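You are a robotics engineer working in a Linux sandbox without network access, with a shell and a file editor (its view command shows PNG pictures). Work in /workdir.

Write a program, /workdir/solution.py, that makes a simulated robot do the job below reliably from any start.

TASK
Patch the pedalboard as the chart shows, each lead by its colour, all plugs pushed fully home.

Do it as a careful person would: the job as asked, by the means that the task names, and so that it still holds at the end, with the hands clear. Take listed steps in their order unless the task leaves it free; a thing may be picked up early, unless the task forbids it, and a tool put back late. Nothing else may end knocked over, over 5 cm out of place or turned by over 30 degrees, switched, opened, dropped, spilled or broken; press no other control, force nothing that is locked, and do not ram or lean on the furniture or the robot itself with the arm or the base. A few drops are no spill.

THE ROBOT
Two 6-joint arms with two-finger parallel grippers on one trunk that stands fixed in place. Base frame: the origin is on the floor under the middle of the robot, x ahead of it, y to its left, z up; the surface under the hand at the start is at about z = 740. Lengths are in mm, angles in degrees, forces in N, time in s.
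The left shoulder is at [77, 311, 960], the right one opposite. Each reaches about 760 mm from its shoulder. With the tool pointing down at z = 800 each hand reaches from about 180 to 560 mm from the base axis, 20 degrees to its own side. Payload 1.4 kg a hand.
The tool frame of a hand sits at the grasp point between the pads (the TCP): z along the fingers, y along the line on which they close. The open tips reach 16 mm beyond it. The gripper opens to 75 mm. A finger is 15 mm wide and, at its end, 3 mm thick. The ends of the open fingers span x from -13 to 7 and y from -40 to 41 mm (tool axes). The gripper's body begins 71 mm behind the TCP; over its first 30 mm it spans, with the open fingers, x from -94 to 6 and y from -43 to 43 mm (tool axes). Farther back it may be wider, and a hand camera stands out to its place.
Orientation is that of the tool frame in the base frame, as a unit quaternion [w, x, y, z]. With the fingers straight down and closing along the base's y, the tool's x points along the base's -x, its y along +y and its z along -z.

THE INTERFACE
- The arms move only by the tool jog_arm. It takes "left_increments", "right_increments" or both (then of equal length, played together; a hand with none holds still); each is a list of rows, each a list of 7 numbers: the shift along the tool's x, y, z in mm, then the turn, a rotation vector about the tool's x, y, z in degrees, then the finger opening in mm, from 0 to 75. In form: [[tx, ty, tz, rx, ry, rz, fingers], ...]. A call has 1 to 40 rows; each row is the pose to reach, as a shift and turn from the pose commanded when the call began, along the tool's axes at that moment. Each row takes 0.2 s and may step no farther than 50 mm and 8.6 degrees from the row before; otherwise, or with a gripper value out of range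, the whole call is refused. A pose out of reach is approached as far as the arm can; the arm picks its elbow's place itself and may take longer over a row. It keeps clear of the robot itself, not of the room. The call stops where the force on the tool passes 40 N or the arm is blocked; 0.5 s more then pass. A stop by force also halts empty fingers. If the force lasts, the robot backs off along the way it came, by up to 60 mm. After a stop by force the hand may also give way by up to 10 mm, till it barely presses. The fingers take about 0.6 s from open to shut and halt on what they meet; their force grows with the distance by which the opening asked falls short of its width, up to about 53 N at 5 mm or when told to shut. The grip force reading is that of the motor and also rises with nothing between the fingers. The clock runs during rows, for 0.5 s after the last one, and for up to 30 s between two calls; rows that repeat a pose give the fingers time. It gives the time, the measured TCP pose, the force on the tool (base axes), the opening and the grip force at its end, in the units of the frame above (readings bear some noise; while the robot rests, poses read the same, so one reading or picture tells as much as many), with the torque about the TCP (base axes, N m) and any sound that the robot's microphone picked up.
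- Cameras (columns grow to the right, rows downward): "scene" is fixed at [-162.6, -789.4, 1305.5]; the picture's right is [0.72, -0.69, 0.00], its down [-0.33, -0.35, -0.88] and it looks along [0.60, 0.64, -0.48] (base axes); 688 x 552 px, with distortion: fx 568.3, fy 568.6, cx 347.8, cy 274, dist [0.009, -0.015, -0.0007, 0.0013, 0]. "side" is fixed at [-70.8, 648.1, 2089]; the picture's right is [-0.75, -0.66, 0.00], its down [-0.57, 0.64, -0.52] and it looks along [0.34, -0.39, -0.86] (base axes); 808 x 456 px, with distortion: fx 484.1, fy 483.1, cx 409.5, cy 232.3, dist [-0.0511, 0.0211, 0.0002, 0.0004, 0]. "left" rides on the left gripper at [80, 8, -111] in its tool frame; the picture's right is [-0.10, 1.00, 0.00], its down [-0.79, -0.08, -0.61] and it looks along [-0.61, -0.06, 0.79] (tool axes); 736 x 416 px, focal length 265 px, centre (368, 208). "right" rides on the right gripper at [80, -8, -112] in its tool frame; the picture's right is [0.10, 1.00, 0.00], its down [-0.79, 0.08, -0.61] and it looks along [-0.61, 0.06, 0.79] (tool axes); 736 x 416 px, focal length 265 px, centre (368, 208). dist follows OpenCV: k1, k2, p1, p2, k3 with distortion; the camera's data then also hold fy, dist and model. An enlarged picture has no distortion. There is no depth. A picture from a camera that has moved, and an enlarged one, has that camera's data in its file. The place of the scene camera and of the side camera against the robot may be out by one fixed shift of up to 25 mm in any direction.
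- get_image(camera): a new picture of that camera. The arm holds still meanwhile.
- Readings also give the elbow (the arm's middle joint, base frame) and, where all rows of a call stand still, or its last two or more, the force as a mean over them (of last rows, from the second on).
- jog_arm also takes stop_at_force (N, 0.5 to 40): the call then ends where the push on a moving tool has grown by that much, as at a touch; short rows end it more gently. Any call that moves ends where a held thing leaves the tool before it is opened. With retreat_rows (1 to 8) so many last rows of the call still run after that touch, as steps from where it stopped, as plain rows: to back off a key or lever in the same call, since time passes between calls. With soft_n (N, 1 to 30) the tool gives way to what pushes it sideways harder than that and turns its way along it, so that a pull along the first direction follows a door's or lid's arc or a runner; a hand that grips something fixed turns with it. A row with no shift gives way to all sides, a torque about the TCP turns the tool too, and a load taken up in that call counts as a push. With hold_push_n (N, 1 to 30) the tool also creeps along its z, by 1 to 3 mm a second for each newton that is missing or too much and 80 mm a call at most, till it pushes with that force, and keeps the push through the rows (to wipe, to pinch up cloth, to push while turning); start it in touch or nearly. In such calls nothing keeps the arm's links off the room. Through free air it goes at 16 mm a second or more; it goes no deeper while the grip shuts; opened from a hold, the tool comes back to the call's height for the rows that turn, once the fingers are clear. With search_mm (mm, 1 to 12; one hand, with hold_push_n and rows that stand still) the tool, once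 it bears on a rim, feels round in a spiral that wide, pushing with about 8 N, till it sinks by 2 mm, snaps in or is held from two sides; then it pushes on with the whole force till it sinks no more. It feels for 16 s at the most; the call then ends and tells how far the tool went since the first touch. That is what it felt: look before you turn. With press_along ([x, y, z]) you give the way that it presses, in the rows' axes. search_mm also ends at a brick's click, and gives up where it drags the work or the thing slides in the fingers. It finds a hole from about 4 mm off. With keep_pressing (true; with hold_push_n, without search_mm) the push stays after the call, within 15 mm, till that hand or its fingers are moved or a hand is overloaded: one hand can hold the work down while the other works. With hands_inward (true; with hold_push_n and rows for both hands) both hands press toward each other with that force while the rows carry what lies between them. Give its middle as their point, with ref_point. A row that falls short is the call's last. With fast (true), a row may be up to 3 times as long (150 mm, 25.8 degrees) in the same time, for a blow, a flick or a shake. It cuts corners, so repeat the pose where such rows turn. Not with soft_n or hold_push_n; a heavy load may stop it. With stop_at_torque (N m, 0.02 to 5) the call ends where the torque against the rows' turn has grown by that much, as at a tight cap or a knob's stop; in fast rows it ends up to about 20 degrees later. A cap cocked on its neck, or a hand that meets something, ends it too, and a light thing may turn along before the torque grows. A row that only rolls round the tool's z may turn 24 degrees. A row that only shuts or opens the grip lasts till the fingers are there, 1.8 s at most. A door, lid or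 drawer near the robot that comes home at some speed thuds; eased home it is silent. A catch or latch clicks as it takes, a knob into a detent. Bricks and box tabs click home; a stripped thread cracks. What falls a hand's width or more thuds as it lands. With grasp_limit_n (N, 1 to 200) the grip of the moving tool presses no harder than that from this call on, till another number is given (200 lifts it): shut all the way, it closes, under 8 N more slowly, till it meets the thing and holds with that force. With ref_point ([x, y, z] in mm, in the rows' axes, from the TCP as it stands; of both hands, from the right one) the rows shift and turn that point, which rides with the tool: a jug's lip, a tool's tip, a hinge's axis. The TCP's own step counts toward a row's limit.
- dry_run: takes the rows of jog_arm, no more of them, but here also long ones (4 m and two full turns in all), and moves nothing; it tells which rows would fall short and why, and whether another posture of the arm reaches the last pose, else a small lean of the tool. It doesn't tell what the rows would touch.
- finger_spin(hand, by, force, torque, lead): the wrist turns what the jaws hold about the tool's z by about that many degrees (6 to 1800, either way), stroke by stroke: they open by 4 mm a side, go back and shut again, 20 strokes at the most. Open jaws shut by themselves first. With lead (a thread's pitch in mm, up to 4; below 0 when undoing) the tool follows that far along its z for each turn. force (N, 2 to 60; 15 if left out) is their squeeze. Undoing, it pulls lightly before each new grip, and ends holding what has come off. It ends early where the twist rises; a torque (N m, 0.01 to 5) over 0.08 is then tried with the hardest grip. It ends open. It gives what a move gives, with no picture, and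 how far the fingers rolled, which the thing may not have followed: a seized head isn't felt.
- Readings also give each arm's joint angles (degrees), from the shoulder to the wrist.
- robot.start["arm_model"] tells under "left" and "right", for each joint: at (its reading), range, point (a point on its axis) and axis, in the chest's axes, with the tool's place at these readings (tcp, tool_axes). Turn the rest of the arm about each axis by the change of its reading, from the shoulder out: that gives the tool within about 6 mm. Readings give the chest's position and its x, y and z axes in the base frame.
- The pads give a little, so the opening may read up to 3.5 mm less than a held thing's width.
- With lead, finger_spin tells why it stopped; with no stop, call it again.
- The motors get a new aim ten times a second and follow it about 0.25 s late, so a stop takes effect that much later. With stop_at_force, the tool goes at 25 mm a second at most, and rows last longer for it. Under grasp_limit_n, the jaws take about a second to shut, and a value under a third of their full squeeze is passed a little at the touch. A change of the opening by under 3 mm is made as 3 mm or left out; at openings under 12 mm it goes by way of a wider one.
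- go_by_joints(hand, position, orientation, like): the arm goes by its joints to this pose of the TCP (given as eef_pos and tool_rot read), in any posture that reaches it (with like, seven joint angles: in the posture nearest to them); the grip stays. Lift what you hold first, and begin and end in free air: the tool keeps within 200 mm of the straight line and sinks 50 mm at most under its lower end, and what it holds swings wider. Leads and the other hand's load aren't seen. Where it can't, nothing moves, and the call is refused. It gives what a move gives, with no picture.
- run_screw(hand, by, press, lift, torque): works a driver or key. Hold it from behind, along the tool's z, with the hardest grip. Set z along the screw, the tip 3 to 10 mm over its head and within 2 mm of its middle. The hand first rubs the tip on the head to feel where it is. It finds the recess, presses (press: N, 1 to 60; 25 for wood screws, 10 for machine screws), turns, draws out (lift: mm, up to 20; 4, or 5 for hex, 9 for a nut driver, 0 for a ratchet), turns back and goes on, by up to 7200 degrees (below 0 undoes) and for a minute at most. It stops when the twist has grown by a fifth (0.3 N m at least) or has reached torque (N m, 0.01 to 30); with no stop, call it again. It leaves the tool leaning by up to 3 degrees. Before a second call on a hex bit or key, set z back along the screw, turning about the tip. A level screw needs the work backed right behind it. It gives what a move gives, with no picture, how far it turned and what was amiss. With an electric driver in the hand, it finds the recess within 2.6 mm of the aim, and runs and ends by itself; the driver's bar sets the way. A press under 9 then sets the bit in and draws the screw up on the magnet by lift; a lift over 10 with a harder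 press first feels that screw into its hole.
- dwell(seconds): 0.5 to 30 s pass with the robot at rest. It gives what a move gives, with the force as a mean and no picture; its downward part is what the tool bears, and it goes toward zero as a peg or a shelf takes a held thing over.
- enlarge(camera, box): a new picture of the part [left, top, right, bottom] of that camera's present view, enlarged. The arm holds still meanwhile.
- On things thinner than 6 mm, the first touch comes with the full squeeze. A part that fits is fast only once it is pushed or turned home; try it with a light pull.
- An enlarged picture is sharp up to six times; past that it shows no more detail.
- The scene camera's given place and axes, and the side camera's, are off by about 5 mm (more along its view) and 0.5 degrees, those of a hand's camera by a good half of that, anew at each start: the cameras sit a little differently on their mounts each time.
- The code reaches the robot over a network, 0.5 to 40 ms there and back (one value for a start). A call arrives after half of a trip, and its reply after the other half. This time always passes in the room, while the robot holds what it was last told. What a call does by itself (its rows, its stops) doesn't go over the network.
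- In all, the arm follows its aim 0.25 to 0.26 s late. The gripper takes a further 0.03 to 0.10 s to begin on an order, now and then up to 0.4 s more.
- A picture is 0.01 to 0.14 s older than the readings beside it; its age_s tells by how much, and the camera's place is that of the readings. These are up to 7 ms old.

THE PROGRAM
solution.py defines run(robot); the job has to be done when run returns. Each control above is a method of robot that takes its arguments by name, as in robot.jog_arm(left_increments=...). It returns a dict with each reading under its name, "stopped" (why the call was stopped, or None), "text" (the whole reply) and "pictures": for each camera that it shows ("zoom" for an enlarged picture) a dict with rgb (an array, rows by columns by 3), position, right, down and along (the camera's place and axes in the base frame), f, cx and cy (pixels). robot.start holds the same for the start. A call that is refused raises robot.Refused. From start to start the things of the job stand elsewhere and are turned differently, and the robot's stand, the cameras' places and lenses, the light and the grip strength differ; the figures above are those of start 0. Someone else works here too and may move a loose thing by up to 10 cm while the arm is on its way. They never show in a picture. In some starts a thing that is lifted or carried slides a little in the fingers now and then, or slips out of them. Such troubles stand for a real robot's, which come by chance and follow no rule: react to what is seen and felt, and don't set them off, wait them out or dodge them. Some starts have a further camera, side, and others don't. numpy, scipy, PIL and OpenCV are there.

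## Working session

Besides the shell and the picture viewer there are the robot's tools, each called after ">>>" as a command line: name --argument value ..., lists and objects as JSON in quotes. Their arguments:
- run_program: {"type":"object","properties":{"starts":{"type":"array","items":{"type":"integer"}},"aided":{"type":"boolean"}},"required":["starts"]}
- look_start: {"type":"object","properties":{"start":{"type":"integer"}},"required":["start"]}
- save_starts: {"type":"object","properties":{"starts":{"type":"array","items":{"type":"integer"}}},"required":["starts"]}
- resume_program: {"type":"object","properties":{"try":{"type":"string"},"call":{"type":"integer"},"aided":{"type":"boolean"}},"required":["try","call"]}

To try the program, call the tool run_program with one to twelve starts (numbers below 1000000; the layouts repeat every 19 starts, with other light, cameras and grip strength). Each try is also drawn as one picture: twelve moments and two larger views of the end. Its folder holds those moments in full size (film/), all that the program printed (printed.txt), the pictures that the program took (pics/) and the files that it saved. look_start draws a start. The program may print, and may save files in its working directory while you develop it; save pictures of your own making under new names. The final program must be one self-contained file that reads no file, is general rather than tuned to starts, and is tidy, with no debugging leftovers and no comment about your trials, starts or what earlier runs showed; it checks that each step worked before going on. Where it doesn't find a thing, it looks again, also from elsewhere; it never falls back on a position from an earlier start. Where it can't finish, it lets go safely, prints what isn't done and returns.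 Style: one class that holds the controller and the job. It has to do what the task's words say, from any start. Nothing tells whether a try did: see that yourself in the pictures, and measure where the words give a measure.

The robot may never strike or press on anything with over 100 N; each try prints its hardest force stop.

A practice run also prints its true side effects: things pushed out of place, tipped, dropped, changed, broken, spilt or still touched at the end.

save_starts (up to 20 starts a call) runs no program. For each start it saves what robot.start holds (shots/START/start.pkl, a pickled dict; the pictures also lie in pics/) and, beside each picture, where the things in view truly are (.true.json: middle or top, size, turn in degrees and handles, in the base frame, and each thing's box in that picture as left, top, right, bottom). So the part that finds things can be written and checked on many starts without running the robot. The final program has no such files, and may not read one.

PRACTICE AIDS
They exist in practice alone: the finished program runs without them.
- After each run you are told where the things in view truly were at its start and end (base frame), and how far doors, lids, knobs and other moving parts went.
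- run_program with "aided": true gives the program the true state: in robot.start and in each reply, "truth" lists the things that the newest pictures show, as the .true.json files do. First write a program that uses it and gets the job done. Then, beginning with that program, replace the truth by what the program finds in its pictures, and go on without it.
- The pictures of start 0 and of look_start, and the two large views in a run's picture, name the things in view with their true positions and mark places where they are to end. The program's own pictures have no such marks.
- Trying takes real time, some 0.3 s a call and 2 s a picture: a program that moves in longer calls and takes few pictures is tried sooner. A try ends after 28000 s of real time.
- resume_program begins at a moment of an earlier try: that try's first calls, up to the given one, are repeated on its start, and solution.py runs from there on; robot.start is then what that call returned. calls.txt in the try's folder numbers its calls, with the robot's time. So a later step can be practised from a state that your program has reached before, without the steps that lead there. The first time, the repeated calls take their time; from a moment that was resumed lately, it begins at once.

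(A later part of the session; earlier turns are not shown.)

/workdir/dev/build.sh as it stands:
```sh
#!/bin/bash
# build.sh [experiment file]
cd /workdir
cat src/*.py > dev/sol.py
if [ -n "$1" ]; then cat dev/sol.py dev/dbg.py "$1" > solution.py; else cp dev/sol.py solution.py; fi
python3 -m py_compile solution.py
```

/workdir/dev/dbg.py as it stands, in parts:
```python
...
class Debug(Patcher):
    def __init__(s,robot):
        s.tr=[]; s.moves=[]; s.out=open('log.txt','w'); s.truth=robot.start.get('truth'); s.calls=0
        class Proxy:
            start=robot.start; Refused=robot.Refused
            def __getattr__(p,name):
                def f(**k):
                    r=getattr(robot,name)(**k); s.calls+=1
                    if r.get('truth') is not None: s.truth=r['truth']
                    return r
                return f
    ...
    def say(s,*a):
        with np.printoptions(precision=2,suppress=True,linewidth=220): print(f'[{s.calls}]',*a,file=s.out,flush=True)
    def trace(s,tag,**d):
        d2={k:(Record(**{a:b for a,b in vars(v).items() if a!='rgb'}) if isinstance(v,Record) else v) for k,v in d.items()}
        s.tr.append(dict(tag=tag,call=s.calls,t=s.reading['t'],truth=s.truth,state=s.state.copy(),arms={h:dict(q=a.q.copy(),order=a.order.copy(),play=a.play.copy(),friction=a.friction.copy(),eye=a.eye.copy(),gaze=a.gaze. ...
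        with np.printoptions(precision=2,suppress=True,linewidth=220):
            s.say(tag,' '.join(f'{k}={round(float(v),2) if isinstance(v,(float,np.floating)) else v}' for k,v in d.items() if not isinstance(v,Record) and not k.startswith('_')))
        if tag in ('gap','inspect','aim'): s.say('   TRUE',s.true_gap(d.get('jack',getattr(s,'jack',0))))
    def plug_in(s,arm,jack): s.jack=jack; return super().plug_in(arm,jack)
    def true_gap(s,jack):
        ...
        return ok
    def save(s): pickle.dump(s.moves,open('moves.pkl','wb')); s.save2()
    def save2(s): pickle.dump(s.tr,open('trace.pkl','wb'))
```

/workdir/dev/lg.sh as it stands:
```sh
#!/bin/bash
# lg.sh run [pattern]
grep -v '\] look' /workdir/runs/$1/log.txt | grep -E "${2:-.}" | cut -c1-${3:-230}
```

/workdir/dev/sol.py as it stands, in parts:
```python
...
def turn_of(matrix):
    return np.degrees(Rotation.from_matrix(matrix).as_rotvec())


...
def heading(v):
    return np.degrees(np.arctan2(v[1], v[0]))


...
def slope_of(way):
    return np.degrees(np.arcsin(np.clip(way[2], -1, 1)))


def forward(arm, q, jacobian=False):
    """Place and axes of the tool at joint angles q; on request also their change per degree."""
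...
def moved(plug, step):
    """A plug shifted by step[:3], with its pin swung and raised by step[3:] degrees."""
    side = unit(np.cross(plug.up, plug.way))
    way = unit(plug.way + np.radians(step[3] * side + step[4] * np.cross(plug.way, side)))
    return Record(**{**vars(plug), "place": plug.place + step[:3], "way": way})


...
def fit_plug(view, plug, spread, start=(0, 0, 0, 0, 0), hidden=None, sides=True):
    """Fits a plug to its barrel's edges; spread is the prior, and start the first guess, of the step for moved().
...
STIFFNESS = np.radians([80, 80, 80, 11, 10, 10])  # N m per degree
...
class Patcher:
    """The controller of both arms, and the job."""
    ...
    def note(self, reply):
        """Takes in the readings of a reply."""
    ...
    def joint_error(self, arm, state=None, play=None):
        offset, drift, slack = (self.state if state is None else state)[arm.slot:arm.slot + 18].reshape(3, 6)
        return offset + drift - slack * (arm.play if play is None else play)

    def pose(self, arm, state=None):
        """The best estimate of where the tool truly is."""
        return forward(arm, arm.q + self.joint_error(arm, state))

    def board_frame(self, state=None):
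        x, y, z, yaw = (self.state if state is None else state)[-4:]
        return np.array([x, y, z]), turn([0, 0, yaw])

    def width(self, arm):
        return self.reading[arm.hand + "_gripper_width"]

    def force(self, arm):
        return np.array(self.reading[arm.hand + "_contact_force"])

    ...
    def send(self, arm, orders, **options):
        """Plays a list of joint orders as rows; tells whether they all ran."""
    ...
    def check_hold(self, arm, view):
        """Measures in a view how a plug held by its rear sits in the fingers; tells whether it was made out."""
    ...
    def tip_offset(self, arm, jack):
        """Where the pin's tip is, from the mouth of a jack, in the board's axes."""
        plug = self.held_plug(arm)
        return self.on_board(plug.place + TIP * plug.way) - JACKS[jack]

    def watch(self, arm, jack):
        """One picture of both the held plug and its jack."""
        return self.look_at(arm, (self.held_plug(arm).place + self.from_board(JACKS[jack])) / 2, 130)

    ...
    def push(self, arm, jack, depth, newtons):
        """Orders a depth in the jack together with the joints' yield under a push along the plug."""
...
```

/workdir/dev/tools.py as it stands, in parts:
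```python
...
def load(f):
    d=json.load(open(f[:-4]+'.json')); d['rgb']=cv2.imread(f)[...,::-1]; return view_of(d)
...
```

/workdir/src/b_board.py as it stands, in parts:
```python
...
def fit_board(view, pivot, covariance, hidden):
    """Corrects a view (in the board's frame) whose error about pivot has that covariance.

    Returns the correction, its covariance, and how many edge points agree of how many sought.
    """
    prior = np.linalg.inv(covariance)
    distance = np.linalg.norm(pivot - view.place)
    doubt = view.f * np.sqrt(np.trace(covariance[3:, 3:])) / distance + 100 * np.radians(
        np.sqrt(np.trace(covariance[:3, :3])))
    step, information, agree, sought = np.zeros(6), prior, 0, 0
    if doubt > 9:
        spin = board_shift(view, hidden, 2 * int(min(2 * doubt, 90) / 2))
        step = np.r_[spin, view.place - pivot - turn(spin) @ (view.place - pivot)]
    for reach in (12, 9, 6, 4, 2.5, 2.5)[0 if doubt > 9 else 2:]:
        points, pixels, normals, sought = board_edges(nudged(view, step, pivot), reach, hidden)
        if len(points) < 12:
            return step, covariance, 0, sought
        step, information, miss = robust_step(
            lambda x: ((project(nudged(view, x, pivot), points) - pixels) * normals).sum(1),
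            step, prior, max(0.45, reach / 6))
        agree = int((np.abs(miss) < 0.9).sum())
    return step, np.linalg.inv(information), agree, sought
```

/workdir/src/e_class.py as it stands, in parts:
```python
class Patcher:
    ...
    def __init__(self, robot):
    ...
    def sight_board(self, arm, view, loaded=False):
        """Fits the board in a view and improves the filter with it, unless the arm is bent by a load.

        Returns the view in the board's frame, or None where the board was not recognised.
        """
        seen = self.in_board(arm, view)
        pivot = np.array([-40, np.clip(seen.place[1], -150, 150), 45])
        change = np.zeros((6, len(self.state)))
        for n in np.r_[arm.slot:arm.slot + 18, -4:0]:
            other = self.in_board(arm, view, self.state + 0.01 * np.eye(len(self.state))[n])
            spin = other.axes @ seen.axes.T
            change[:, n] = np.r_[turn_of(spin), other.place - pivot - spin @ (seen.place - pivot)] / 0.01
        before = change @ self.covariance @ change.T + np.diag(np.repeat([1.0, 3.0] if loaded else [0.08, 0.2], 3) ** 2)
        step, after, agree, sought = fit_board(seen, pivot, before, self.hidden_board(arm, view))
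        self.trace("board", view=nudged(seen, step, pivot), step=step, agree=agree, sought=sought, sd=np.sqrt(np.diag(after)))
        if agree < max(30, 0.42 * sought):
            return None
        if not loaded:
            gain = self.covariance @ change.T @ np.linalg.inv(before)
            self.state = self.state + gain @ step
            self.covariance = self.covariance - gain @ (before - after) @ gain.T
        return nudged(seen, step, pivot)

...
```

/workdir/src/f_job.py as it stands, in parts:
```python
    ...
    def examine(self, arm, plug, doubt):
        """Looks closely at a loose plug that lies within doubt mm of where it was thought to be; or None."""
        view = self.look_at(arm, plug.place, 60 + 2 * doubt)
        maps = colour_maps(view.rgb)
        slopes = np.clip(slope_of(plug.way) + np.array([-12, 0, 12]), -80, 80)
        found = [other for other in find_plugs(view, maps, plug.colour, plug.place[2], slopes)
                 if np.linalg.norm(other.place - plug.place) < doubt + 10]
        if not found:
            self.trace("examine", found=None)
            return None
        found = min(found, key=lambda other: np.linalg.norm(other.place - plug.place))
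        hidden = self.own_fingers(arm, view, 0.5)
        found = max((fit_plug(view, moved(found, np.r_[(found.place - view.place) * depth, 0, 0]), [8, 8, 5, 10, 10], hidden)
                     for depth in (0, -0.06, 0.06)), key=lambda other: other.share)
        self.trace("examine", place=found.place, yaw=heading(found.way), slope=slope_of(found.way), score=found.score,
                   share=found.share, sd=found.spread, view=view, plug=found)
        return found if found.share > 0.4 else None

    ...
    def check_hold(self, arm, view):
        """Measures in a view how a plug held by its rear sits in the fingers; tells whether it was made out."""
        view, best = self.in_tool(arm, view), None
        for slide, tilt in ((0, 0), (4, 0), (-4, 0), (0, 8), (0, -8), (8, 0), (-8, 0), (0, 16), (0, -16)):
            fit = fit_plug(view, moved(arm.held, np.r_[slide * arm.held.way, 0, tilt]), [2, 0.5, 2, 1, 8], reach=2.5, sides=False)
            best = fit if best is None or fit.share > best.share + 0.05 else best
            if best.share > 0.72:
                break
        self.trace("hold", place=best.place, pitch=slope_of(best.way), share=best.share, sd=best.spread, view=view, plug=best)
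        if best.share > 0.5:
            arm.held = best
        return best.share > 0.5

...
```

```bash
cd /workdir; head -c 9000 runs/014_start14/log.txt; ls runs/014_start14 | head -30; cat shots/14/pics/*left*.true.json | head -c 3000
```

```text
[3] look hand=left
[3] guess guess=[520  40   5] score=0.66
[3] board step=[ 0.75  2.16  3.84 -6.79 -4.02 -3.17] agree=367 sought=401 sd=[0.09 0.24 0.06 0.19 0.16 0.32]
[5] look hand=left
[5] board step=[ 0.27  0.24 -0.2  -2.17  1.65 -0.96] agree=373 sought=402 sd=[0.08 0.18 0.06 0.18 0.15 0.28]
[7] look hand=left
[7] centre shift=[-0.67 -1.74 -1.32] miss=0.89
[8] look hand=left
[8] board step=[-0.17 -0.26  0.18  1.32  1.46  1.9 ] agree=212 sought=238 sd=[0.1  0.25 0.1  0.47 0.28 0.5 ]
[10] look hand=left
[10] board step=[ 0.07 -0.2  -0.02 -0.29  0.16  0.2 ] agree=233 sought=256 sd=[0.14 0.21 0.12 0.37 0.27 0.39]
[12] look hand=left
[12] board step=[ 0.17  0.18 -0.29 -1.7   1.72 -2.44] agree=287 sought=325 sd=[0.08 0.18 0.1  0.28 0.17 0.23]
[15] look hand=right
[15] board step=[-0.29  0.21 -0.61 -7.71 -3.16 -5.35] agree=369 sought=414 sd=[0.1  0.28 0.08 0.21 0.19 0.33]
[17] look hand=right
[17] centre shift=[-4.34  0.34  3.88] miss=1.09
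[18] look hand=right
[18] board step=[ 0.53 -0.4   0.12 -2.85  1.24  3.55] agree=252 sought=283 sd=[0.1  0.24 0.1  0.47 0.29 0.5 ]
[20] look hand=right
[20] board step=[ 0.02  0.06 -0.03 -1.15  0.51  0.6 ] agree=188 sought=220 sd=[0.13 0.21 0.12 0.42 0.32 0.46]
[22] look hand=right
[22] board step=[-0.4   0.01  0.16 -1.77 -1.09  0.05] agree=289 sought=325 sd=[0.08 0.18 0.1  0.26 0.16 0.21]
[25] look hand=left
[26] look hand=left
[26] examine place=[429.08 464.55 750.29] yaw=-170.9 slope=-0.72 score=0.9 share=0.82 sd=[0.63 0.07 1.31 0.29 0.99]
[27] look hand=left
[27] examine place=[423.6  505.61 751.26] yaw=-171.04 slope=-1.11 score=0.9 share=0.83 sd=[0.61 0.16 1.31 0.28 0.99]
[27] located colour=blue plugs=[(array([429., 465., 750.]), -171), (array([424., 506., 751.]), -171)] over=set()
[30] look hand=left
[30] examine place=[422.4  505.19 742.94] yaw=-170.58 slope=0.33 score=0.82 share=0.87 sd=[0.96 0.12 1.07 0.36 0.74]
[32] settle tries=1 miss=[ 0.59 -0.28 -0.7 ] spin=[-0.15 -0.3  -0.06]
[33] look hand=left
[33] examine place=[424.47 504.45 747.66] yaw=-170.97 slope=0.42 score=0.82 share=0.85 sd=[0.79 0.09 0.67 0.26 0.46]
[37] settle tries=3 miss=[0.6  0.14 0.5 ] spin=[ 0.06 -0.02 -0.03]
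[38] look hand=left
[38] examine place=[424.75 504.85 747.32] yaw=-170.82 slope=0.39 score=0.79 share=0.9 sd=[0.82 0.09 0.56 0.29 0.44]
[39] settle tries=1 miss=[-0.48 -0.11 -0.2 ] spin=[-0.09  0.27  0.03]
[40] picked w=13.0 F=[-1.5  0.2  1.3] place=[ 3.21 -0.    9.95] way=[ 0.94  0.   -0.35] sense=-1 lean=20
[41] lay touch=[415.   382.52 747.  ] way=-105.0 cost=0.32
[48] look hand=left
[49] look hand=left
[49] examine place=[341.48 145.51 751.39] yaw=-78.47 slope=-9.69 score=0.9 share=0.53 sd=[0.22 0.57 1.26 0.3  0.88]
[50] look hand=left
[50] examine place=[454.44 296.87 761.41] yaw=0.18 slope=0.85 score=0.7 share=0.34 sd=[1.55 0.35 2.43 0.45 1.43]
[52] look hand=left
[53] look hand=left
[53] examine place=[462.03 300.35 751.33] yaw=1.99 slope=5.98 score=0.9 share=0.54 sd=[0.7  0.41 1.31 0.54 1.22]
[53] located colour=blue plugs=[(array([341., 146., 751.]), -78), (array([462., 300., 751.]), 2)] over=set()
[53] plan hand=left colour=blue lean=24 jack=5
[56] look hand=left
[56] examine place=[343.81 143.32 749.53] yaw=-79.21 slope=-8.51 score=0.9 share=0.6 sd=[0.18 0.92 1.16 0.43 0.84]
[58] settle tries=1 miss=[ 0.03 -0.6   0.56] spin=[-0.19  0.01  0.32]
[59] look hand=left
[59] examine place=[342.49 145.43 751.93] yaw=-78.72 slope=-0.15 score=0.9 share=0.91 sd=[0.07 0.47 0.49 0.27 0.48]
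[63] settle tries=3 miss=[-0.61 -0.29  0.18] spin=[-0.04  0.09 -0.24]
[64] look hand=left
[64] examine place=[343.29 141.67 749.59] yaw=-79.19 slope=-0.17 score=0.78 share=0.91 sd=[0.09 0.54 0.33 0.22 0.35]
[66] settle tries=2 miss=[-2.4   0.01 -0.21] spin=[ 0.56  0.97 -0.16]
[67] picked w=12.7 F=[-0.2  1.5  3. ] place=[-1.61 -0.   11.99] way=[-0.91  0.    0.42] sense=1 lean=24
[70] look hand=left
[70] board step=[ 0.54  0.22 -0.97  1.2   2.47 -3.51] agree=261 sought=315 sd=[0.07 0.18 0.09 0.25 0.18 0.18]
[74] settle tries=3 miss=[ 1.08 -0.75 -0.01] spin=[-0.16 -0.3   0.12]
[75] look hand=left
[75] hold place=[-0.89 -0.02 12.98] pitch=24.74 share=0.88 sd=[0.58 0.1  0.87 0.42 0.53]
[75] board step=[-0.07  0.05  0.19 -0.29  0.73 -0.48] agree=72 sought=140 sd=[0.07 0.2  0.13 0.24 0.14 0.11]
[75] aim gap=12 off=[-13.51   1.58  -1.48] way=[ 1.  0. -0.]
[75]    TRUE ([517.0, 47.0, 789.0], -88.0, [(array([-46.2,   0.5,  -3. ]), 87, 93.0)])
[80] settle tries=4 miss=[-0.53  0.68 -0.58] spin=[0.28 0.3  0.17]
[81] look hand=left
[81] hold place=[-1.03 -0.06 13.23] pitch=24.72 share=0.81 sd=[0.58 0.11 0.87 0.48 0.54]
[81] board step=[-0.24  0.    0.12 -0.28 -1.27 -0.31] agree=71 sought=145 sd=[0.06 0.19 0.13 0.22 0.15 0.11]
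[81] aim gap=4 off=[-3.53 -1.97  0.21] way=[ 1.   -0.    0.01]
[81]    TRUE ([517.0, 47.0, 789.0], -88.0, [(array([-36.3,  -1.9,  -1. ]), 88, 93.0)])
[85] settle tries=4 miss=[-1.02  0.92 -0.34] spin=[ 0.35  0.36 -0.03]
[86] look hand=left
[86] hold place=[-1.1  -0.05 13.31] pitch=24.6 share=0.79 sd=[0.58 0.1  0.88 0.47 0.56]
[86] board step=[ 0.01  0.02  0.12 -0.08  0.29 -0.17] agree=81 sought=148 sd=[0.06 0.18 0.11 0.19 0.14 0.11]
[86] aim gap=4 off=[-3.   -0.71  0.25] way=[1.   0.   0.01]
[86]    TRUE ([517.0, 47.0, 789.0], -88.0, [(array([-35.2,  -0.9,  -1. ]), 88, 93.0)])
[89] push n=2 depth=0.01
[91] look hand=left
[91] hold place=[-1.12 -0.03 13.31] pitch=24.54 share=0.98 sd=[0.57 0.1  0.85 0.42 0.52]
[91] board step=[ 0.04  0.35  0.15 -1.74 -0.65 -0.98] agree=83 sought=126 sd=[0.09 0.37 0.16 0.27 0.17 0.13]
[91] gap gap=41.62 slid=1.26 off=[-0.14  0.82 -7.29] F=[ 5.2 -6.1 -2.1] jack=5 lateral=[-48.19   0.03  -7.53]
[91]    TRUE ([517.0, 47.0, 789.0], -88.0, [(array([-34.2,   0. ,  -9. ]), 87, 93.0)])
[91] push n=4 depth=-0.14
[93] look hand=left
[93] hold place=[-1.06 -0.04 13.24] pitch=24.54 share=0.88 sd=[0.57 0.1  0.86 0.46 0.55]
[93] board step=[ 0.14  0.49  0.02 -3.   -1.43 -1.04] agree=85 sought=132 sd=[0.09 0.35 0.15 0.26 0.18 0.13]
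[93] gap gap=40.02 slid=2.31 off=[ 1.06  2.14 -6.22] F=[-5.5 -0.5 -5.9] jack=5 lateral=[-48.26   0.79  -6.43]
[93]    TRUE ([517.0, 47.0, 789.0], -88.0, [(array([-34.2,   1. ,  -8. ]), 87, 92.0)])
[93] push n=6 depth=1.06
[98] settle tries=4 miss=[-4.32  0.99 -1.24] spin=[ 0.53  0.93 -0.22]
[99] look hand=left
[99] hold place=[-1.11 -0.03 13.32] pitch=24.66 share=0.86 sd=[0.56 0.1  0.84 0.47 0.55]
[99] board step=[ 0.06  0.23  0.05 -1.58  0.22 -1.53] agree=81 sought=137 sd=[0.06 0.19 0.12 0.22 0.14 0.12]
[99] aim gap=12 off=[-9.2  -1.05 -0.35] way=[1.   0.   0.01]
[99]    TRUE ([517.0, 47.0, 789.0], -88.0, [(array([-40.3,  -1.7,  -1. ]), 88, 93.0)])
[104] settle tries=4 miss=[-0.03  0.2   0.34] spin=[0.03 0.03 0.06]
[105] look hand=left
[105] hold place=[-1.13 -0.04 13.33] pitch=24.65 share=0.93 sd=[0.56 0.1  0.84 0.44 0.52]
[105] board step=[ 0.1  -0.12  0.3   1.9   2.06  0.84] agree=78 sought=147 sd=[0.07 0.18 0.11 0.23 0.16 0.14]
[105] aim gap=4 off=[-2.09  1.72  0.43] way=[1. 0. 0.]
[105]    TRUE ([517.0, 47.0, 789.0], -88.0, [(array([-33.2,   1. ,  -1. ]), 88, 93.0)])
[109] settle tries=4 miss=[-1.74  1.99 -0.76] spin=[0.38 0.43 0.05]
[110] look hand=left
[110] hold place=[-1.11 -0.02 13.35] pitch=24.64 share=0.88 sd=[0.55 0.1  0.84 0.45 0.54]
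[110] board step=[-0.01 -0.   -0.01  0.34 -0.18  0.34] agree=85 sought=151 sd=[0.06 0.17 0.1  0.19 0.16 0.11]
[110] aim gap=4 off=[-2.09 -2.18  1.03] way=[1.   0.   0.01]
[110]    TRUE ([517.0, 47.0, 789.0], -88.0, [(array([-34.3,  -3. ,   0. ]), 88, 92.0)])
[114] settle tries=4 miss=[ 0.47 -1.42 -0.06] spin=[-0.23 -0.18 -0.08]
[115] look hand=left
[115] hold place=[-1.1  -0.04 13.29] pitch=24.57 share=0.88 sd=[0.56 0.11 0.85 0.47 0.54]
[115] board step=[ 0.12  0.13 -0.11 -0.86 -0.2  -0.67] agree=86 sought=147 sd=[0.06 0.16 0.09 0.19 0.15 0.11]
[115] aim gap=4 off=[-5.17  1.38 -0.3 ] way=[ 1. -0. -0.]
[115]    TRUE ([517.0, 47.0, 789.0], -88.0, [(array([-37.2,   0.2,  -2. ]), 87, 93.0)])
[118] push n=2 depth=-0.27
[120] look hand=left
[120] hold place=[-1.14 -0.03 13.36] pitch=24.51 share=0.93 sd=[0.58 0.09 0.86 0.4  0.54]
[120] board step=[-0.18  0.34  0.03 -1.82 -2.11 -0.45] agree=89 sought=139 sd=[0.08 0.34 0.15 0.26 0.17 0.13]
[120] gap gap=39.1 slid=1.35 off=[-0.06  4.92 -6.23] F=[ 5.6 -7.1 -3.1] jack=5 lateral=[-48.2    2.72  -5.85]
[120]    TRUE ([518.0, 47.0, 789.0], -88.0, [(array([-35.1,   2.1,  -8. ]), 87, 93.0)])
[120] push n=4 depth=-0.06
[122] look hand=left
[122] hold place=[-0.97 -0.04 13.12] pitch=24.73 share=0.93 sd=[0.56 0.1  0.83 0.44 0.52]
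[122] board step=[-0.13  0.37 -0.09 -2.65 -2.43 -0.71] agree=95 sought=142 sd=[0.09 0.33 0.15 0.24 0.17 0.14]
[122] gap gap=35.76 slid=2.11 off=[ 0.64  4.73 -4.14] F=[-7.2  2.3 -4.7] jack=5 lateral=[-48.32   2.25  -3.56]
[122]    TRUE ([518.0, 47.0, 789.0], -88.0, [(array([-35.1,   2.1,  -5. ]), 86, 93.0)])
[122] push n=6 depth=0.64
[124] settle tries=1 miss=[ 0.08 -0.04  0.87] spin=[-0.47  0.37 -0.25]
[125] look hand=left
[125] hold place=[-1.06 -0.06 13.23] pitch=24.66 sharcalls.txt
film
film.png
log.txt
moves.pkl
pics
printed.txt
solution.py
trace.pkl
{"time_s": 0.0, "things": [{"name": "red pedal lead", "centre": [547.0, 594.0, 743.0], "corners": [[475.0, 567.0, 747.0], [608.0, 586.0, 742.0], [601.0, 622.0, 742.0], [472.0, 608.0, 747.0]], "top_z": 747.0, "box": [597, 183, 658, 245]}, {"name": "red patch plug", "centre": [437.0, 606.0, 747.0], "size": [14.0, 14.0, 70.0], "yaw": -85.0, "tilt": 90, "foot_top_z": [740.0, 754.0], "box": [654, 139, 683, 184]}, {"name": "red patch plug", "centre": [440.0, 564.0, 747.0], "size": [14.0, 14.0, 70.0], "yaw": -85.0, "tilt": 90, "foot_top_z": [740.0, 754.0], "box": [625, 144, 651, 187]}, {"name": "yellow pedal lead", "centre": [653.0, -281.0, 743.0], "corners": [[593.0, -330.0, 747.0], [714.0, -282.0, 742.0], [695.0, -239.0, 742.0], [576.0, -291.0, 747.0]], "top_z": 747.0, "box": [136, 265, 192, 304]}, {"name": "yellow patch plug", "centre": [544.0, -305.0, 747.0], "size": [14.0, 14.0, 70.0], "yaw": -67.0, "tilt": 90, "foot_top_z": [740.0, 754.0], "box": [115, 242, 152, 267]}, {"name": "yellow patch plug", "centre": [561.0, -343.0, 747.0], "size": [14.0, 14.0, 70.0], "yaw": -67.0, "tilt": 90, "foot_top_z": [740.0, 754.0], "box": [101, 249, 138, 274]}, {"name": "green pedal lead", "centre": [492.0, -426.0, 743.0], "corners": [[448.0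, -489.0, 747.0], [546.0, -414.0, 742.0], [520.0, -372.0, 742.0], [421.0, -457.0, 747.0]], "top_z": 747.0, "box": [0, 208, 96, 258]}, {"name": "green patch plug", "centre": [394.0, -479.0, 747.0], "size": [14.0, 14.0, 70.0], "yaw": -50.0, "tilt": 90, "foot_top_z": [740.0, 754.0]}, {"name": "green patch plug", "centre": [421.0, -512.0, 747.0], "size": [14.0, 14.0, 70.0], "yaw": -51.0, "tilt": 90, "foot_top_z": [740.0, 754.0]}, {"name": "blue pedal lead", "centre": [536.0, 495.0, 743.0], "corners": [[466.0, 463.0, 747.0], [590.0, 483.0, 742.0], [582.0, 530.0, 742.0], [459.0, 505.0, 747.0]], "top_z": 747.0, "box": [545, 181, 594, 243]}, {"name": "blue patch plug", "centre": [425.0, 500.0, 747.0], "size": [14.0, 14.0, 70.0], "yaw": -81.0, "tilt": 90, "foot_top_z": [740.0, 754.0], "box": [589, 138, 608, 182]}, {"name": "blue patch plug", "centre": [431.0, 458.0, 747.0], "size": [14.0, 14.0, 70.0], "yaw": -81.0, "tilt": 90, "foot_top_z": [740.0, 754.0], "box": [560, 145, 576, 188]}, {"name": "pedalboard", "centre": [517.0, 47.0, 789.0], "size": [430.0, 112.0, 81.0], "yaw": -88.0, "tilt": 0, "foot_top_z": [749.0, 830.0], "box": [176, 192, 439, 279]}, {"name": "patching work board", "centre": [502.0, 47.0, 751.0], "size": [480.0, 170.0, 23.0], "yaw": -88.0, "tilt": 0, "foot_top_z": [740.0, 763.0], "box": [153, 161, 454, 246]}]}
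```

```bash
cd /workdir; python3 - <<'E'
import re
p='src/f_job.py'; s=open(p).read()
s=s.replace('''        found = max((fit_plug(view, moved(found, np.r_[(found.place - view.place) * depth, 0, 0]), [8, 8, 5, 10, 10], hidden)
                     for depth in (0, -0.06, 0.06)), key=lambda other: other.share)
        self.trace("examine", place=found.place, yaw=heading(found.way), slope=slope_of(found.way), score=found.score,
                   share=found.share, sd=found.spread, view=view, plug=found)''',
'''        sight, spread = found.place - view.place, [8, 8, 1.5 + np.linalg.norm(found.place - view.place) ** -2 * 6e4, 10, 10]
        found = max((fit_plug(view, found, spread, np.r_[sight * depth, 0, 0], hidden) for depth in (0, -0.05, 0.05)),
                    key=lambda other: other.share)
        self.trace("examine", place=found.place, yaw=heading(found.way), slope=slope_of(found.way), score=found.score,
                   share=found.share, view=view, plug=found)''')
s=s.replace('''            fit = fit_plug(view, moved(arm.held, np.r_[slide * arm.held.way, 0, tilt]), [2, 0.5, 2, 1, 8], reach=2.5, sides=False)''',
'''            fit = fit_plug(view, moved(arm.held, np.r_[slide * arm.held.way, 0, tilt]), [2, 0.5, 2, 1, 8], sides=False)''')
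s=s.replace('share=best.share, sd=best.spread, view=view','share=best.share, view=view')
open(p,'w').write(s)
p='src/b_board.py'; s=open(p).read()
s=s.replace("agree = int((np.abs(miss) < 0.9).sum())","agree = int((np.abs(miss) < max(0.9, 0.35 * view.f / distance)).sum())")
open(p,'w').write(s)
p='src/e_class.py'; s=open(p).read()
s=s.replace("if agree < max(30, 0.42 * sought):","if agree < max(25, 0.33 * sought):")
open(p,'w').write(s)
p='dev/dbg.py'; s=open(p).read()
s=s.replace("    def save(s):","""    def snap(s,tag='',**extra):
        d={k:v for k,v in vars(s).items() if k not in ('robot','out','tr','moves')}
        def strip(o):
            if isinstance(o,Record):
                if hasattr(o,'view'): o.view=None
                for v in vars(o).values(): strip(v)
        for a in s.arms.values(): strip(a)
        d['reading']={k:v for k,v in d['reading'].items() if k!='pictures'}
        d['extra']=extra
        pickle.dump(d,open(f'snap_{s.calls}.pkl','wb')); s.say('SNAP',tag,{k:v for k,v in extra.items() if not isinstance(v,Record)})
    @classmethod
    def resume(cls,robot,run,call):
        s=cls.__new__(cls); vars(s).update(pickle.load(open(f'/workdir/runs/{run}/snap_{call}.pkl','rb')))
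        s.tr=[]; s.moves=[]; s.out=open('log.txt','w'); s.robot=s.proxy(robot); return s
    def proxy(s,robot):
        class Proxy:
            start=robot.start; Refused=robot.Refused
            def __getattr__(p,name):
                def f(**k):
                    s.calls+=1; r=getattr(robot,name)(**k)
                    if r.get('truth') is not None: s.truth=r['truth']
                    return r
                return f
        return Proxy()
    def save(s):""")
s=re.sub(r"        class Proxy:\n            start=robot.start; Refused=robot.Refused\n            def __getattr__\(p,name\):\n                def f\(\*\*k\):\n                    r=getattr.*?super\(\).__init__\(Proxy\(\)\)","        super().__init__(s.proxy(robot))",s,flags=re.S)
s=s.replace("def plug_in(s,arm,jack): s.jack=jack; return","def plug_in(s,arm,jack): s.jack=jack; s.snap('plug_in',hand=arm.hand,jack=jack); return")
open(p,'w').write(s)
E
cat > tmp/e1.py <<'E'
class Done(Exception): pass
class D1(Debug):
    def seat(s,arm,jack):
        s.snap('seat',hand=arm.hand,jack=jack); raise Done
def run(robot):
    d=D1(robot)
    try: d.run()
    except Done: pass
    finally: d.save()
E
dev/build.sh tmp/e1.py; head -12 dev/dbg.py; head -5 runs/014_start14/calls.txt | cut -c1-200; dev/lg.sh 014_start14 'settle' | awk '{print $3}' | sort | uniq -c
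```

```text
import pickle, time, glob, os
class Debug(Patcher):
    def __init__(s,robot):
        s.tr=[]; s.moves=[]; s.out=open('log.txt','w'); s.truth=robot.start.get('truth'); s.calls=0
        super().__init__(s.proxy(robot))
    def say(s,*a):
        with np.printoptions(precision=2,suppress=True,linewidth=220): print(f'[{s.calls}]',*a,file=s.out,flush=True)
    def trace(s,tag,**d):
        d2={k:(Record(**{a:b for a,b in vars(v).items() if a!='rgb'}) if isinstance(v,Record) else v) for k,v in d.items()}
        s.tr.append(dict(tag=tag,call=s.calls,t=s.reading['t'],truth=s.truth,state=s.state.copy(),arms={h:dict(q=a.q.copy(),order=a.order.copy(),play=a.play.copy(),friction=a.friction.copy(),eye=a.eye.copy(),gaze=a.gaze.copy(),w=s.width(a),pose=s.pose(a)) for h,a in s.arms.items()},**d2))
        with np.printoptions(precision=2,suppress=True,linewidth=220):
            s.say(tag,' '.join(f'{k}={round(float(v),2) if isinstance(v,(float,np.floating)) else v}' for k,v in d.items() if not isinstance(v,Record) and not k.startswith('_')))
1 2.2 s jog_arm
2 4.3 s jog_arm
3 4.4 s get_image
4 5.7 s jog_arm
5 5.8 s get_image
     24 tries=0
     40 tries=1
     44 tries=2
     50 tries=3
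     23 tries=4
```

>>> run_program --starts '[14]' --aided true

```text
start 14: the program ran to its end; ended at 113 s after 79 calls; force stops 0; side effects: pb blue lead a is still touched; picture: runs/015_start14/film.png
truly, at the start (base frame, mm): red pedal lead middle [547.0, 594.0, 743.0]; red patch plug middle [437.0, 606.0, 747.0], turned -85.0 degrees; red patch plug middle [440.0, 564.0, 747.0], turned -85.0 degrees; yellow pedal lead middle [653.0, -281.0, 743.0]; yellow patch plug middle [544.0, -305.0, 747.0], turned -67.0 degrees; yellow patch plug middle [561.0, -343.0, 747.0], turned -67.0 degrees; green pedal lead middle [492.0, -426.0, 743.0]; green patch plug middle [394.0, -479.0, 747.0], turned -50.0 degrees; green patch plug middle [421.0, -512.0, 747.0], turned -51.0 degrees; blue pedal lead middle [536.0, 495.0, 743.0]; blue patch plug middle [425.0, 500.0, 747.0], turned -81.0 degrees; blue patch plug middle [431.0, 458.0, 747.0], turned -81.0 degrees; pedalboard middle [517.0, 47.0, 789.0], turned -88.0 degrees; patching work board middle [502.0, 47.0, 751.0], turned -88.0 degrees
truly, at the end (base frame, mm): red pedal lead middle [547.0, 594.0, 743.0]; red patch plug middle [437.0, 606.0, 747.0], turned -85.0 degrees; red patch plug middle [440.0, 564.0, 747.0], turned -85.0 degrees; yellow pedal lead middle [653.0, -281.0, 743.0]; yellow patch plug middle [544.0, -305.0, 747.0], turned -67.0 degrees; yellow patch plug middle [561.0, -343.0, 747.0], turned -67.0 degrees; green pedal lead middle [492.0, -426.0, 743.0]; green patch plug middle [394.0, -479.0, 747.0], turned -50.0 degrees; green patch plug middle [421.0, -512.0, 747.0], turned -51.0 degrees; blue pedal lead middle [305.0, 13.0, 755.0]; blue patch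 plug middle [427.0, -27.0, 786.0], turned 92.0 degrees; blue patch plug middle [358.0, 142.0, 747.0], turned 147.0 degrees; patching work board middle [502.0, 47.0, 751.0], turned -88.0 degrees; pedalboard middle [517.0, 47.0, 789.0], turned -88.0 degrees; patch chart middle [848.0, 85.0, 873.0], turned -88.0 degrees
```

```bash
cd /workdir; dev/lg.sh 015_start14 | tail -22; tail -3 runs/015_start14/calls.txt; ls runs/015_start14/pics | tail -3
```

```text
[63] settle tries=3 miss=[-0.85  0.22 -0.28] spin=[ 0.07  0.16 -0.01]
[64] examine place=[340.66 135.62 748.91] yaw=-78.3 slope=-1.88 score=0.9 share=0.83
[65] settle tries=1 miss=[ 0.18 -0.86 -0.17] spin=[-0.37 -0.05  0.03]
[66] picked w=12.8 F=[-1.4  2.4  2.3] place=[-3.36  0.   12.46] way=[-0.92  0.    0.4 ] sense=1 lean=24
[67] SNAP plug_in {'hand': 'left', 'jack': 5}
[69] board step=[ 0.47  0.2  -0.4   0.76  2.47 -3.37] agree=265 sought=309 sd=[0.07 0.18 0.09 0.27 0.18 0.2 ]
[72] settle tries=2 miss=[ 0.9  -0.32 -0.48] spin=[-0.08  0.02  0.3 ]
[73] hold place=[-3.67 -0.1  13.92] pitch=23.26 share=0.95
[73] board step=[-0.02  0.11  0.19 -0.08  0.64 -0.69] agree=88 sought=122 sd=[0.07 0.19 0.12 0.22 0.15 0.12]
[73] aim gap=12 off=[-12.06   0.69  -1.08] way=[ 1.   -0.01  0.  ]
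[73]    TRUE ([517.0, 47.0, 789.0], -88.0, [(array([-46.2,   1.5,  -2. ]), 89, 92.0)])
[76] settle tries=2 miss=[0.31 0.27 0.43] spin=[-0.09 -0.05  0.06]
[77] hold place=[-3.75 -0.11 14.04] pitch=23.25 share=0.81
[77] board step=[-0.04  0.09  0.08 -0.28  0.06 -0.62] agree=81 sought=136 sd=[0.06 0.18 0.11 0.2  0.15 0.12]
[77] aim gap=4 off=[-4.47 -0.2  -1.05] way=[ 1.  0. -0.]
[77]    TRUE ([517.0, 47.0, 789.0], -88.0, [(array([-38.2,  -0.8,  -1. ]), 89, 92.0)])
[78] settle tries=1 miss=[-0.09  0.05  0.  ] spin=[-0.09  0.01 -0.05]
[79] hold place=[-3.92 -0.1  14.24] pitch=23.21 share=0.79
[79] board step=[ 0.04  0.02 -0.06 -0.4  -0.14 -0.75] agree=52 sought=137 sd=[0.08 0.18 0.11 0.21 0.14 0.15]
[79] aim gap=4 off=[-3.95 -0.07 -0.52] way=[1. 0. 0.]
[79]    TRUE ([517.0, 47.0, 789.0], -88.0, [(array([-38.2,  -0.8,  -1. ]), 89, 92.0)])
[79] SNAP seat {'hand': 'left', 'jack': 5}
77 111.5 s enlarge
78 112.5 s jog_arm
79 112.5 s enlarge
094_zoom.png
096_zoom.json
096_zoom.png
```

```bash
cd /workdir; cat > tmp/e2.py <<'E'
def show(d,arm,jack,tag):
    v=d.watch(arm,jack); d.check_hold(arm,v)
    d.say(tag,'off',d.tip_offset(arm,jack),'F',d.force(arm),'M',np.array(d.reading[arm.hand+'_torque']),'w',d.width(arm),'TRUE',d.true_gap(jack))
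def run(robot):
    d=Debug.resume(robot,'015_start14',79); arm=d.arms['left']; jack=5
    try:
        for n,search in ((10,4),(14,None),(18,None),(24,None)):
            way=[float(v) for v in arm.held.way]
            opt=dict(hold_push_n=n,press_along=way)
            if search: opt['search_mm']=search
            r=d.note(d.robot.jog_arm(left_increments=[[0,0,0,0,0,0,0]]*15,**opt))
            d.say(r['stopped'],r['text'])
            show(d,arm,jack,f'n={n}')
    finally: d.save()
E
dev/build.sh tmp/e2.py
```

```text
(no output)
```

>>> resume_program --try "015_start14" --call 79 --aided true

```text
start 14: the program ran to its end; ended at 131 s after 8 calls; force stops 0; side effects: pb blue lead a is still touched; picture: runs/016_start14/film.png
truly, at the start (base frame, mm): red pedal lead middle [547.0, 594.0, 743.0]; red patch plug middle [437.0, 606.0, 747.0], turned -85.0 degrees; red patch plug middle [440.0, 564.0, 747.0], turned -85.0 degrees; yellow pedal lead middle [653.0, -281.0, 743.0]; yellow patch plug middle [544.0, -305.0, 747.0], turned -67.0 degrees; yellow patch plug middle [561.0, -343.0, 747.0], turned -67.0 degrees; green pedal lead middle [492.0, -426.0, 743.0]; green patch plug middle [394.0, -479.0, 747.0], turned -50.0 degrees; green patch plug middle [421.0, -512.0, 747.0], turned -51.0 degrees; blue pedal lead middle [536.0, 495.0, 743.0]; blue patch plug middle [425.0, 500.0, 747.0], turned -81.0 degrees; blue patch plug middle [431.0, 458.0, 747.0], turned -81.0 degrees; pedalboard middle [517.0, 47.0, 789.0], turned -88.0 degrees; patching work board middle [502.0, 47.0, 751.0], turned -88.0 degrees
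truly, at the end (base frame, mm): red pedal lead middle [547.0, 594.0, 743.0]; red patch plug middle [437.0, 606.0, 747.0], turned -85.0 degrees; red patch plug middle [440.0, 564.0, 747.0], turned -85.0 degrees; yellow pedal lead middle [653.0, -281.0, 743.0]; yellow patch plug middle [544.0, -305.0, 747.0], turned -67.0 degrees; yellow patch plug middle [561.0, -343.0, 747.0], turned -67.0 degrees; green pedal lead middle [492.0, -426.0, 743.0]; green patch plug middle [394.0, -479.0, 747.0], turned -50.0 degrees; green patch plug middle [421.0, -512.0, 747.0], turned -51.0 degrees; blue pedal lead middle [315.0, 10.0, 760.0]; blue patch plug middle [441.0, -25.0, 790.0], turned 91.0 degrees; blue patch plug middle [357.0, 142.0, 747.0], turned 149.0 degrees; pedalboard middle [518.0, 47.0, 789.0], turned -88.0 degrees; patching work board middle [503.0, 47.0, 751.0], turned -88.0 degrees; patch chart middle [848.0, 85.0, 873.0], turned -88.0 degrees
```

View /workdir/runs/015_start14/pics/096_zoom.png

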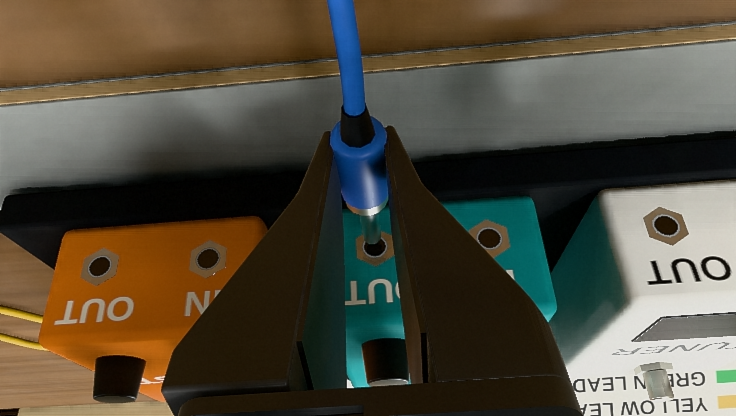

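```bash
cd /workdir; grep -v '\] look' runs/016_start14/log.txt | grep -vE '^(right_|chest|left_elbow|left_joint)' | cut -c1-400
```

```text
[80] stopped in row 15 (left hand): it sank and bears again, or is held from two sides; the commanded pose is now the measured one t: 125.5
left_eef_pos: [422.1, -33.0, 807.6]
left_tool_rot: [0.128, 0.008, 0.992, 0.012]
left_contact_force: [0.1, -1.4, 0.7]
left_mean force: [-13.34, 5.9, 1.16]
left_torque: [0.02, -0.06, 0.01]
left_gripper_width: 12.7
left_grip_force: 51.9
left joints allow a turn about the tool's z of: [160.0, -70.0]
the left tool went since the first touch: [11.6, 1.3, -9.4]
stopped in row 15 (left hand): it sank and bears again, or is held from two sides; the commanded pose is now the measured one
[81] hold place=[-4.02 -0.1  14.  ] pitch=16.07 share=0.9
[81] n=10 off [11.13 -0.32  0.4 ] F [ 0.1 -1.4  0.7] M [ 0.02 -0.06  0.01] w 12.7 TRUE ([518.0, 47.0, 789.0], -88.0, [(array([-25.2,   0.7,   2. ]), 85, 91.0)])
[82] None t: 129.1
left_eef_pos: [428.6, -32.9, 808.1]
left_tool_rot: [0.043, 0.014, 0.998, 0.034]
left_contact_force: [-14.7, 4.5, 1.9]
left_mean force: [-15.12, 7.27, 0.51]
left_torque: [0.03, -0.24, 0.38]
left_gripper_width: 13.0
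left_grip_force: 52.0
left joints allow a turn about the tool's z of: [0.0, -80.0]
[83] hold place=[-3.62 -0.08 13.73] pitch=6.4 share=0.9
[83] n=14 off [15.29 -1.11  2.34] F [-14.7   4.5   1.9] M [ 0.03 -0.24  0.38] w 13.0 TRUE ([518.0, 47.0, 789.0], -88.0, [(array([-25.2,   0.7,   3. ]), 85, 91.0)])
[84] None t: 129.9
left_eef_pos: [429.8, -33.5, 807.8]
left_tool_rot: [0.041, 0.014, 0.998, 0.034]
left_contact_force: [-13.4, 1.2, 2.9]
left_torque: [0.09, -0.24, 0.36]
left_gripper_width: 13.0
left_grip_force: 51.0
left hand out of reach, approached as far as the arm can: row 1 (row 1: the arm can't take that pose from this posture; short by 0.0 mm and 0.0 degrees)
left joints allow a turn about the tool's z of: [0.0, -80.0]
[85] hold place=[-3.56 -0.1  13.66] pitch=6.28 share=0.88
[85] n=18 off [16.37 -1.82  2.08] F [-13.4   1.2   2.9] M [ 0.09 -0.24  0.36] w 13.0 TRUE ([518.0, 47.0, 789.0], -88.0, [(array([-25.2,   0.7,   3. ]), 85, 91.0)])
[86] None t: 130.7
left_eef_pos: [430.2, -33.5, 808.0]
left_tool_rot: [0.04, 0.015, 0.999, 0.033]
left_contact_force: [-10.2, -2.2, 3.2]
left_torque: [0.16, -0.23, 0.35]
left_gripper_width: 13.0
left_grip_force: 51.9
left hand out of reach, approached as far as the arm can: row 1 (row 1: the arm can't take that pose from this posture; short by 0.0 mm and 0.0 degrees)
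left joints allow a turn about the tool's z of: [0.0, -80.0]
[87] hold place=[-3.62 -0.08 13.74] pitch=6.2 share=0.86
[87] n=24 off [16.9  -1.96  2.17] F [-10.2  -2.2   3.2] M [ 0.16 -0.23  0.35] w 13.0 TRUE ([518.0, 47.0, 789.0], -88.0, [(array([-25.2,   0.7,   3. ]), 85, 91.0)])
```

```bash
cd /workdir; cat > tmp/ex.py <<'E'
def show(d,arm,jack,tag,pic=True):
    if pic:
        v=d.watch(arm,jack); Patcher.check_hold.__get__(d)(arm,v)
    ax=d.pose(arm)[1]; B=d.board_frame()[1]
    t=d.true_gap(jack)
    d.say(tag,'off',d.tip_offset(arm,jack),'rot',turn_of(B.T@ax@d.ref.T@B),'pitch',round(slope_of(arm.held.way),1),'F',d.force(arm),'M',np.array(d.reading[arm.hand+'_torque']),'T',t[0][:2] if t and pic else '',t[2] if t and pic else '', [l for l in d.reading['text'].split('\n') if 'sound' in l or 'click' in l])
def press(d,arm,newtons,advance,shake,side=np.zeros(3)):
    place,axes,jac=forward(arm,arm.q+d.joint_error(arm),True)
    B=d.board_frame()[1]; way=B[:,0]
    def load(force):
        return (np.degrees(jac[:3]).T@force+jac[3:].T@np.cross(axes@arm.held.place,force))/1000/STIFFNESS
    goal=arm.q+np.linalg.solve(jac,np.r_[advance*way,0,0,0])+load(newtons*way+B@side)
    orders=[goal]
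    for s in shake:
        orders+= [goal+s*arm.friction*np.array([1,1,-1,1,1,1]),goal+s*arm.friction*np.array([-1,1,1,-1,1,-1]),goal-s*arm.friction*np.array([1,1,-1,1,1,1]),goal-s*arm.friction*np.array([-1,1,1,-1,1,-1])]
    orders.append(goal)
    full=[];last=arm.order
    for o in orders:
        n=int(np.linalg.norm(turn_of(forward(arm,o)[1]@forward(arm,last)[1].T))/8)+1
        full+=list(np.linspace(last,o,n+1)[1:]); last=o
    return d.send(arm,full)
E
cat tmp/ex.py > tmp/e2.py; cat >> tmp/e2.py <<'E'
def run(robot):
    d=Debug.resume(robot,'015_start14',79); arm=d.arms['left']; jack=5; d.ref=d.pose(arm)[1]
    try:
        d.say('friction',arm.friction,'lead',arm.order-arm.q)
        for depth in (0,3,6):
            d.push(arm,jack,depth,0); show(d,arm,jack,f'depth={depth}')
        for n in (0,0,2,2,4,4,4,6,6,6,8,8,8,10,10,10,12,12,12):
            press(d,arm,n,1.5,(1.3,1.0,0.6)); show(d,arm,jack,f'n={n}')
    finally: d.save()
E
dev/build.sh tmp/e2.py
```

```text
(no output)
```

>>> resume_program --try "015_start14" --call 79 --aided true

```text
start 14: the program ran to its end; ended at 181 s after 44 calls; force stops 0; side effects: pb blue lead a is still touched; picture: runs/017_start14/film.png
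truly, at the start (base frame, mm): red pedal lead middle [547.0, 594.0, 743.0]; red patch plug middle [437.0, 606.0, 747.0], turned -85.0 degrees; red patch plug middle [440.0, 564.0, 747.0], turned -85.0 degrees; yellow pedal lead middle [653.0, -281.0, 743.0]; yellow patch plug middle [544.0, -305.0, 747.0], turned -67.0 degrees; yellow patch plug middle [561.0, -343.0, 747.0], turned -67.0 degrees; green pedal lead middle [492.0, -426.0, 743.0]; green patch plug middle [394.0, -479.0, 747.0], turned -50.0 degrees; green patch plug middle [421.0, -512.0, 747.0], turned -51.0 degrees; blue pedal lead middle [536.0, 495.0, 743.0]; blue patch plug middle [425.0, 500.0, 747.0], turned -81.0 degrees; blue patch plug middle [431.0, 458.0, 747.0], turned -81.0 degrees; pedalboard middle [517.0, 47.0, 789.0], turned -88.0 degrees; patching work board middle [502.0, 47.0, 751.0], turned -88.0 degrees
truly, at the end (base frame, mm): red pedal lead middle [547.0, 594.0, 743.0]; red patch plug middle [437.0, 606.0, 747.0], turned -85.0 degrees; red patch plug middle [440.0, 564.0, 747.0], turned -85.0 degrees; yellow pedal lead middle [653.0, -281.0, 743.0]; yellow patch plug middle [544.0, -305.0, 747.0], turned -67.0 degrees; yellow patch plug middle [561.0, -343.0, 747.0], turned -67.0 degrees; green pedal lead middle [492.0, -426.0, 743.0]; green patch plug middle [394.0, -479.0, 747.0], turned -50.0 degrees; green patch plug middle [421.0, -512.0, 747.0], turned -51.0 degrees; blue pedal lead middle [323.0, 7.0, 756.0]; blue patch plug middle [452.0, -25.0, 787.0], turned 92.0 degrees; blue patch plug middle [358.0, 141.0, 747.0], turned 151.0 degrees; pedalboard middle [520.0, 48.0, 789.0], turned -88.0 degrees; patching work board middle [504.0, 47.0, 751.0], turned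 -88.0 degrees; patch chart middle [848.0, 85.0, 873.0], turned -88.0 degrees
```

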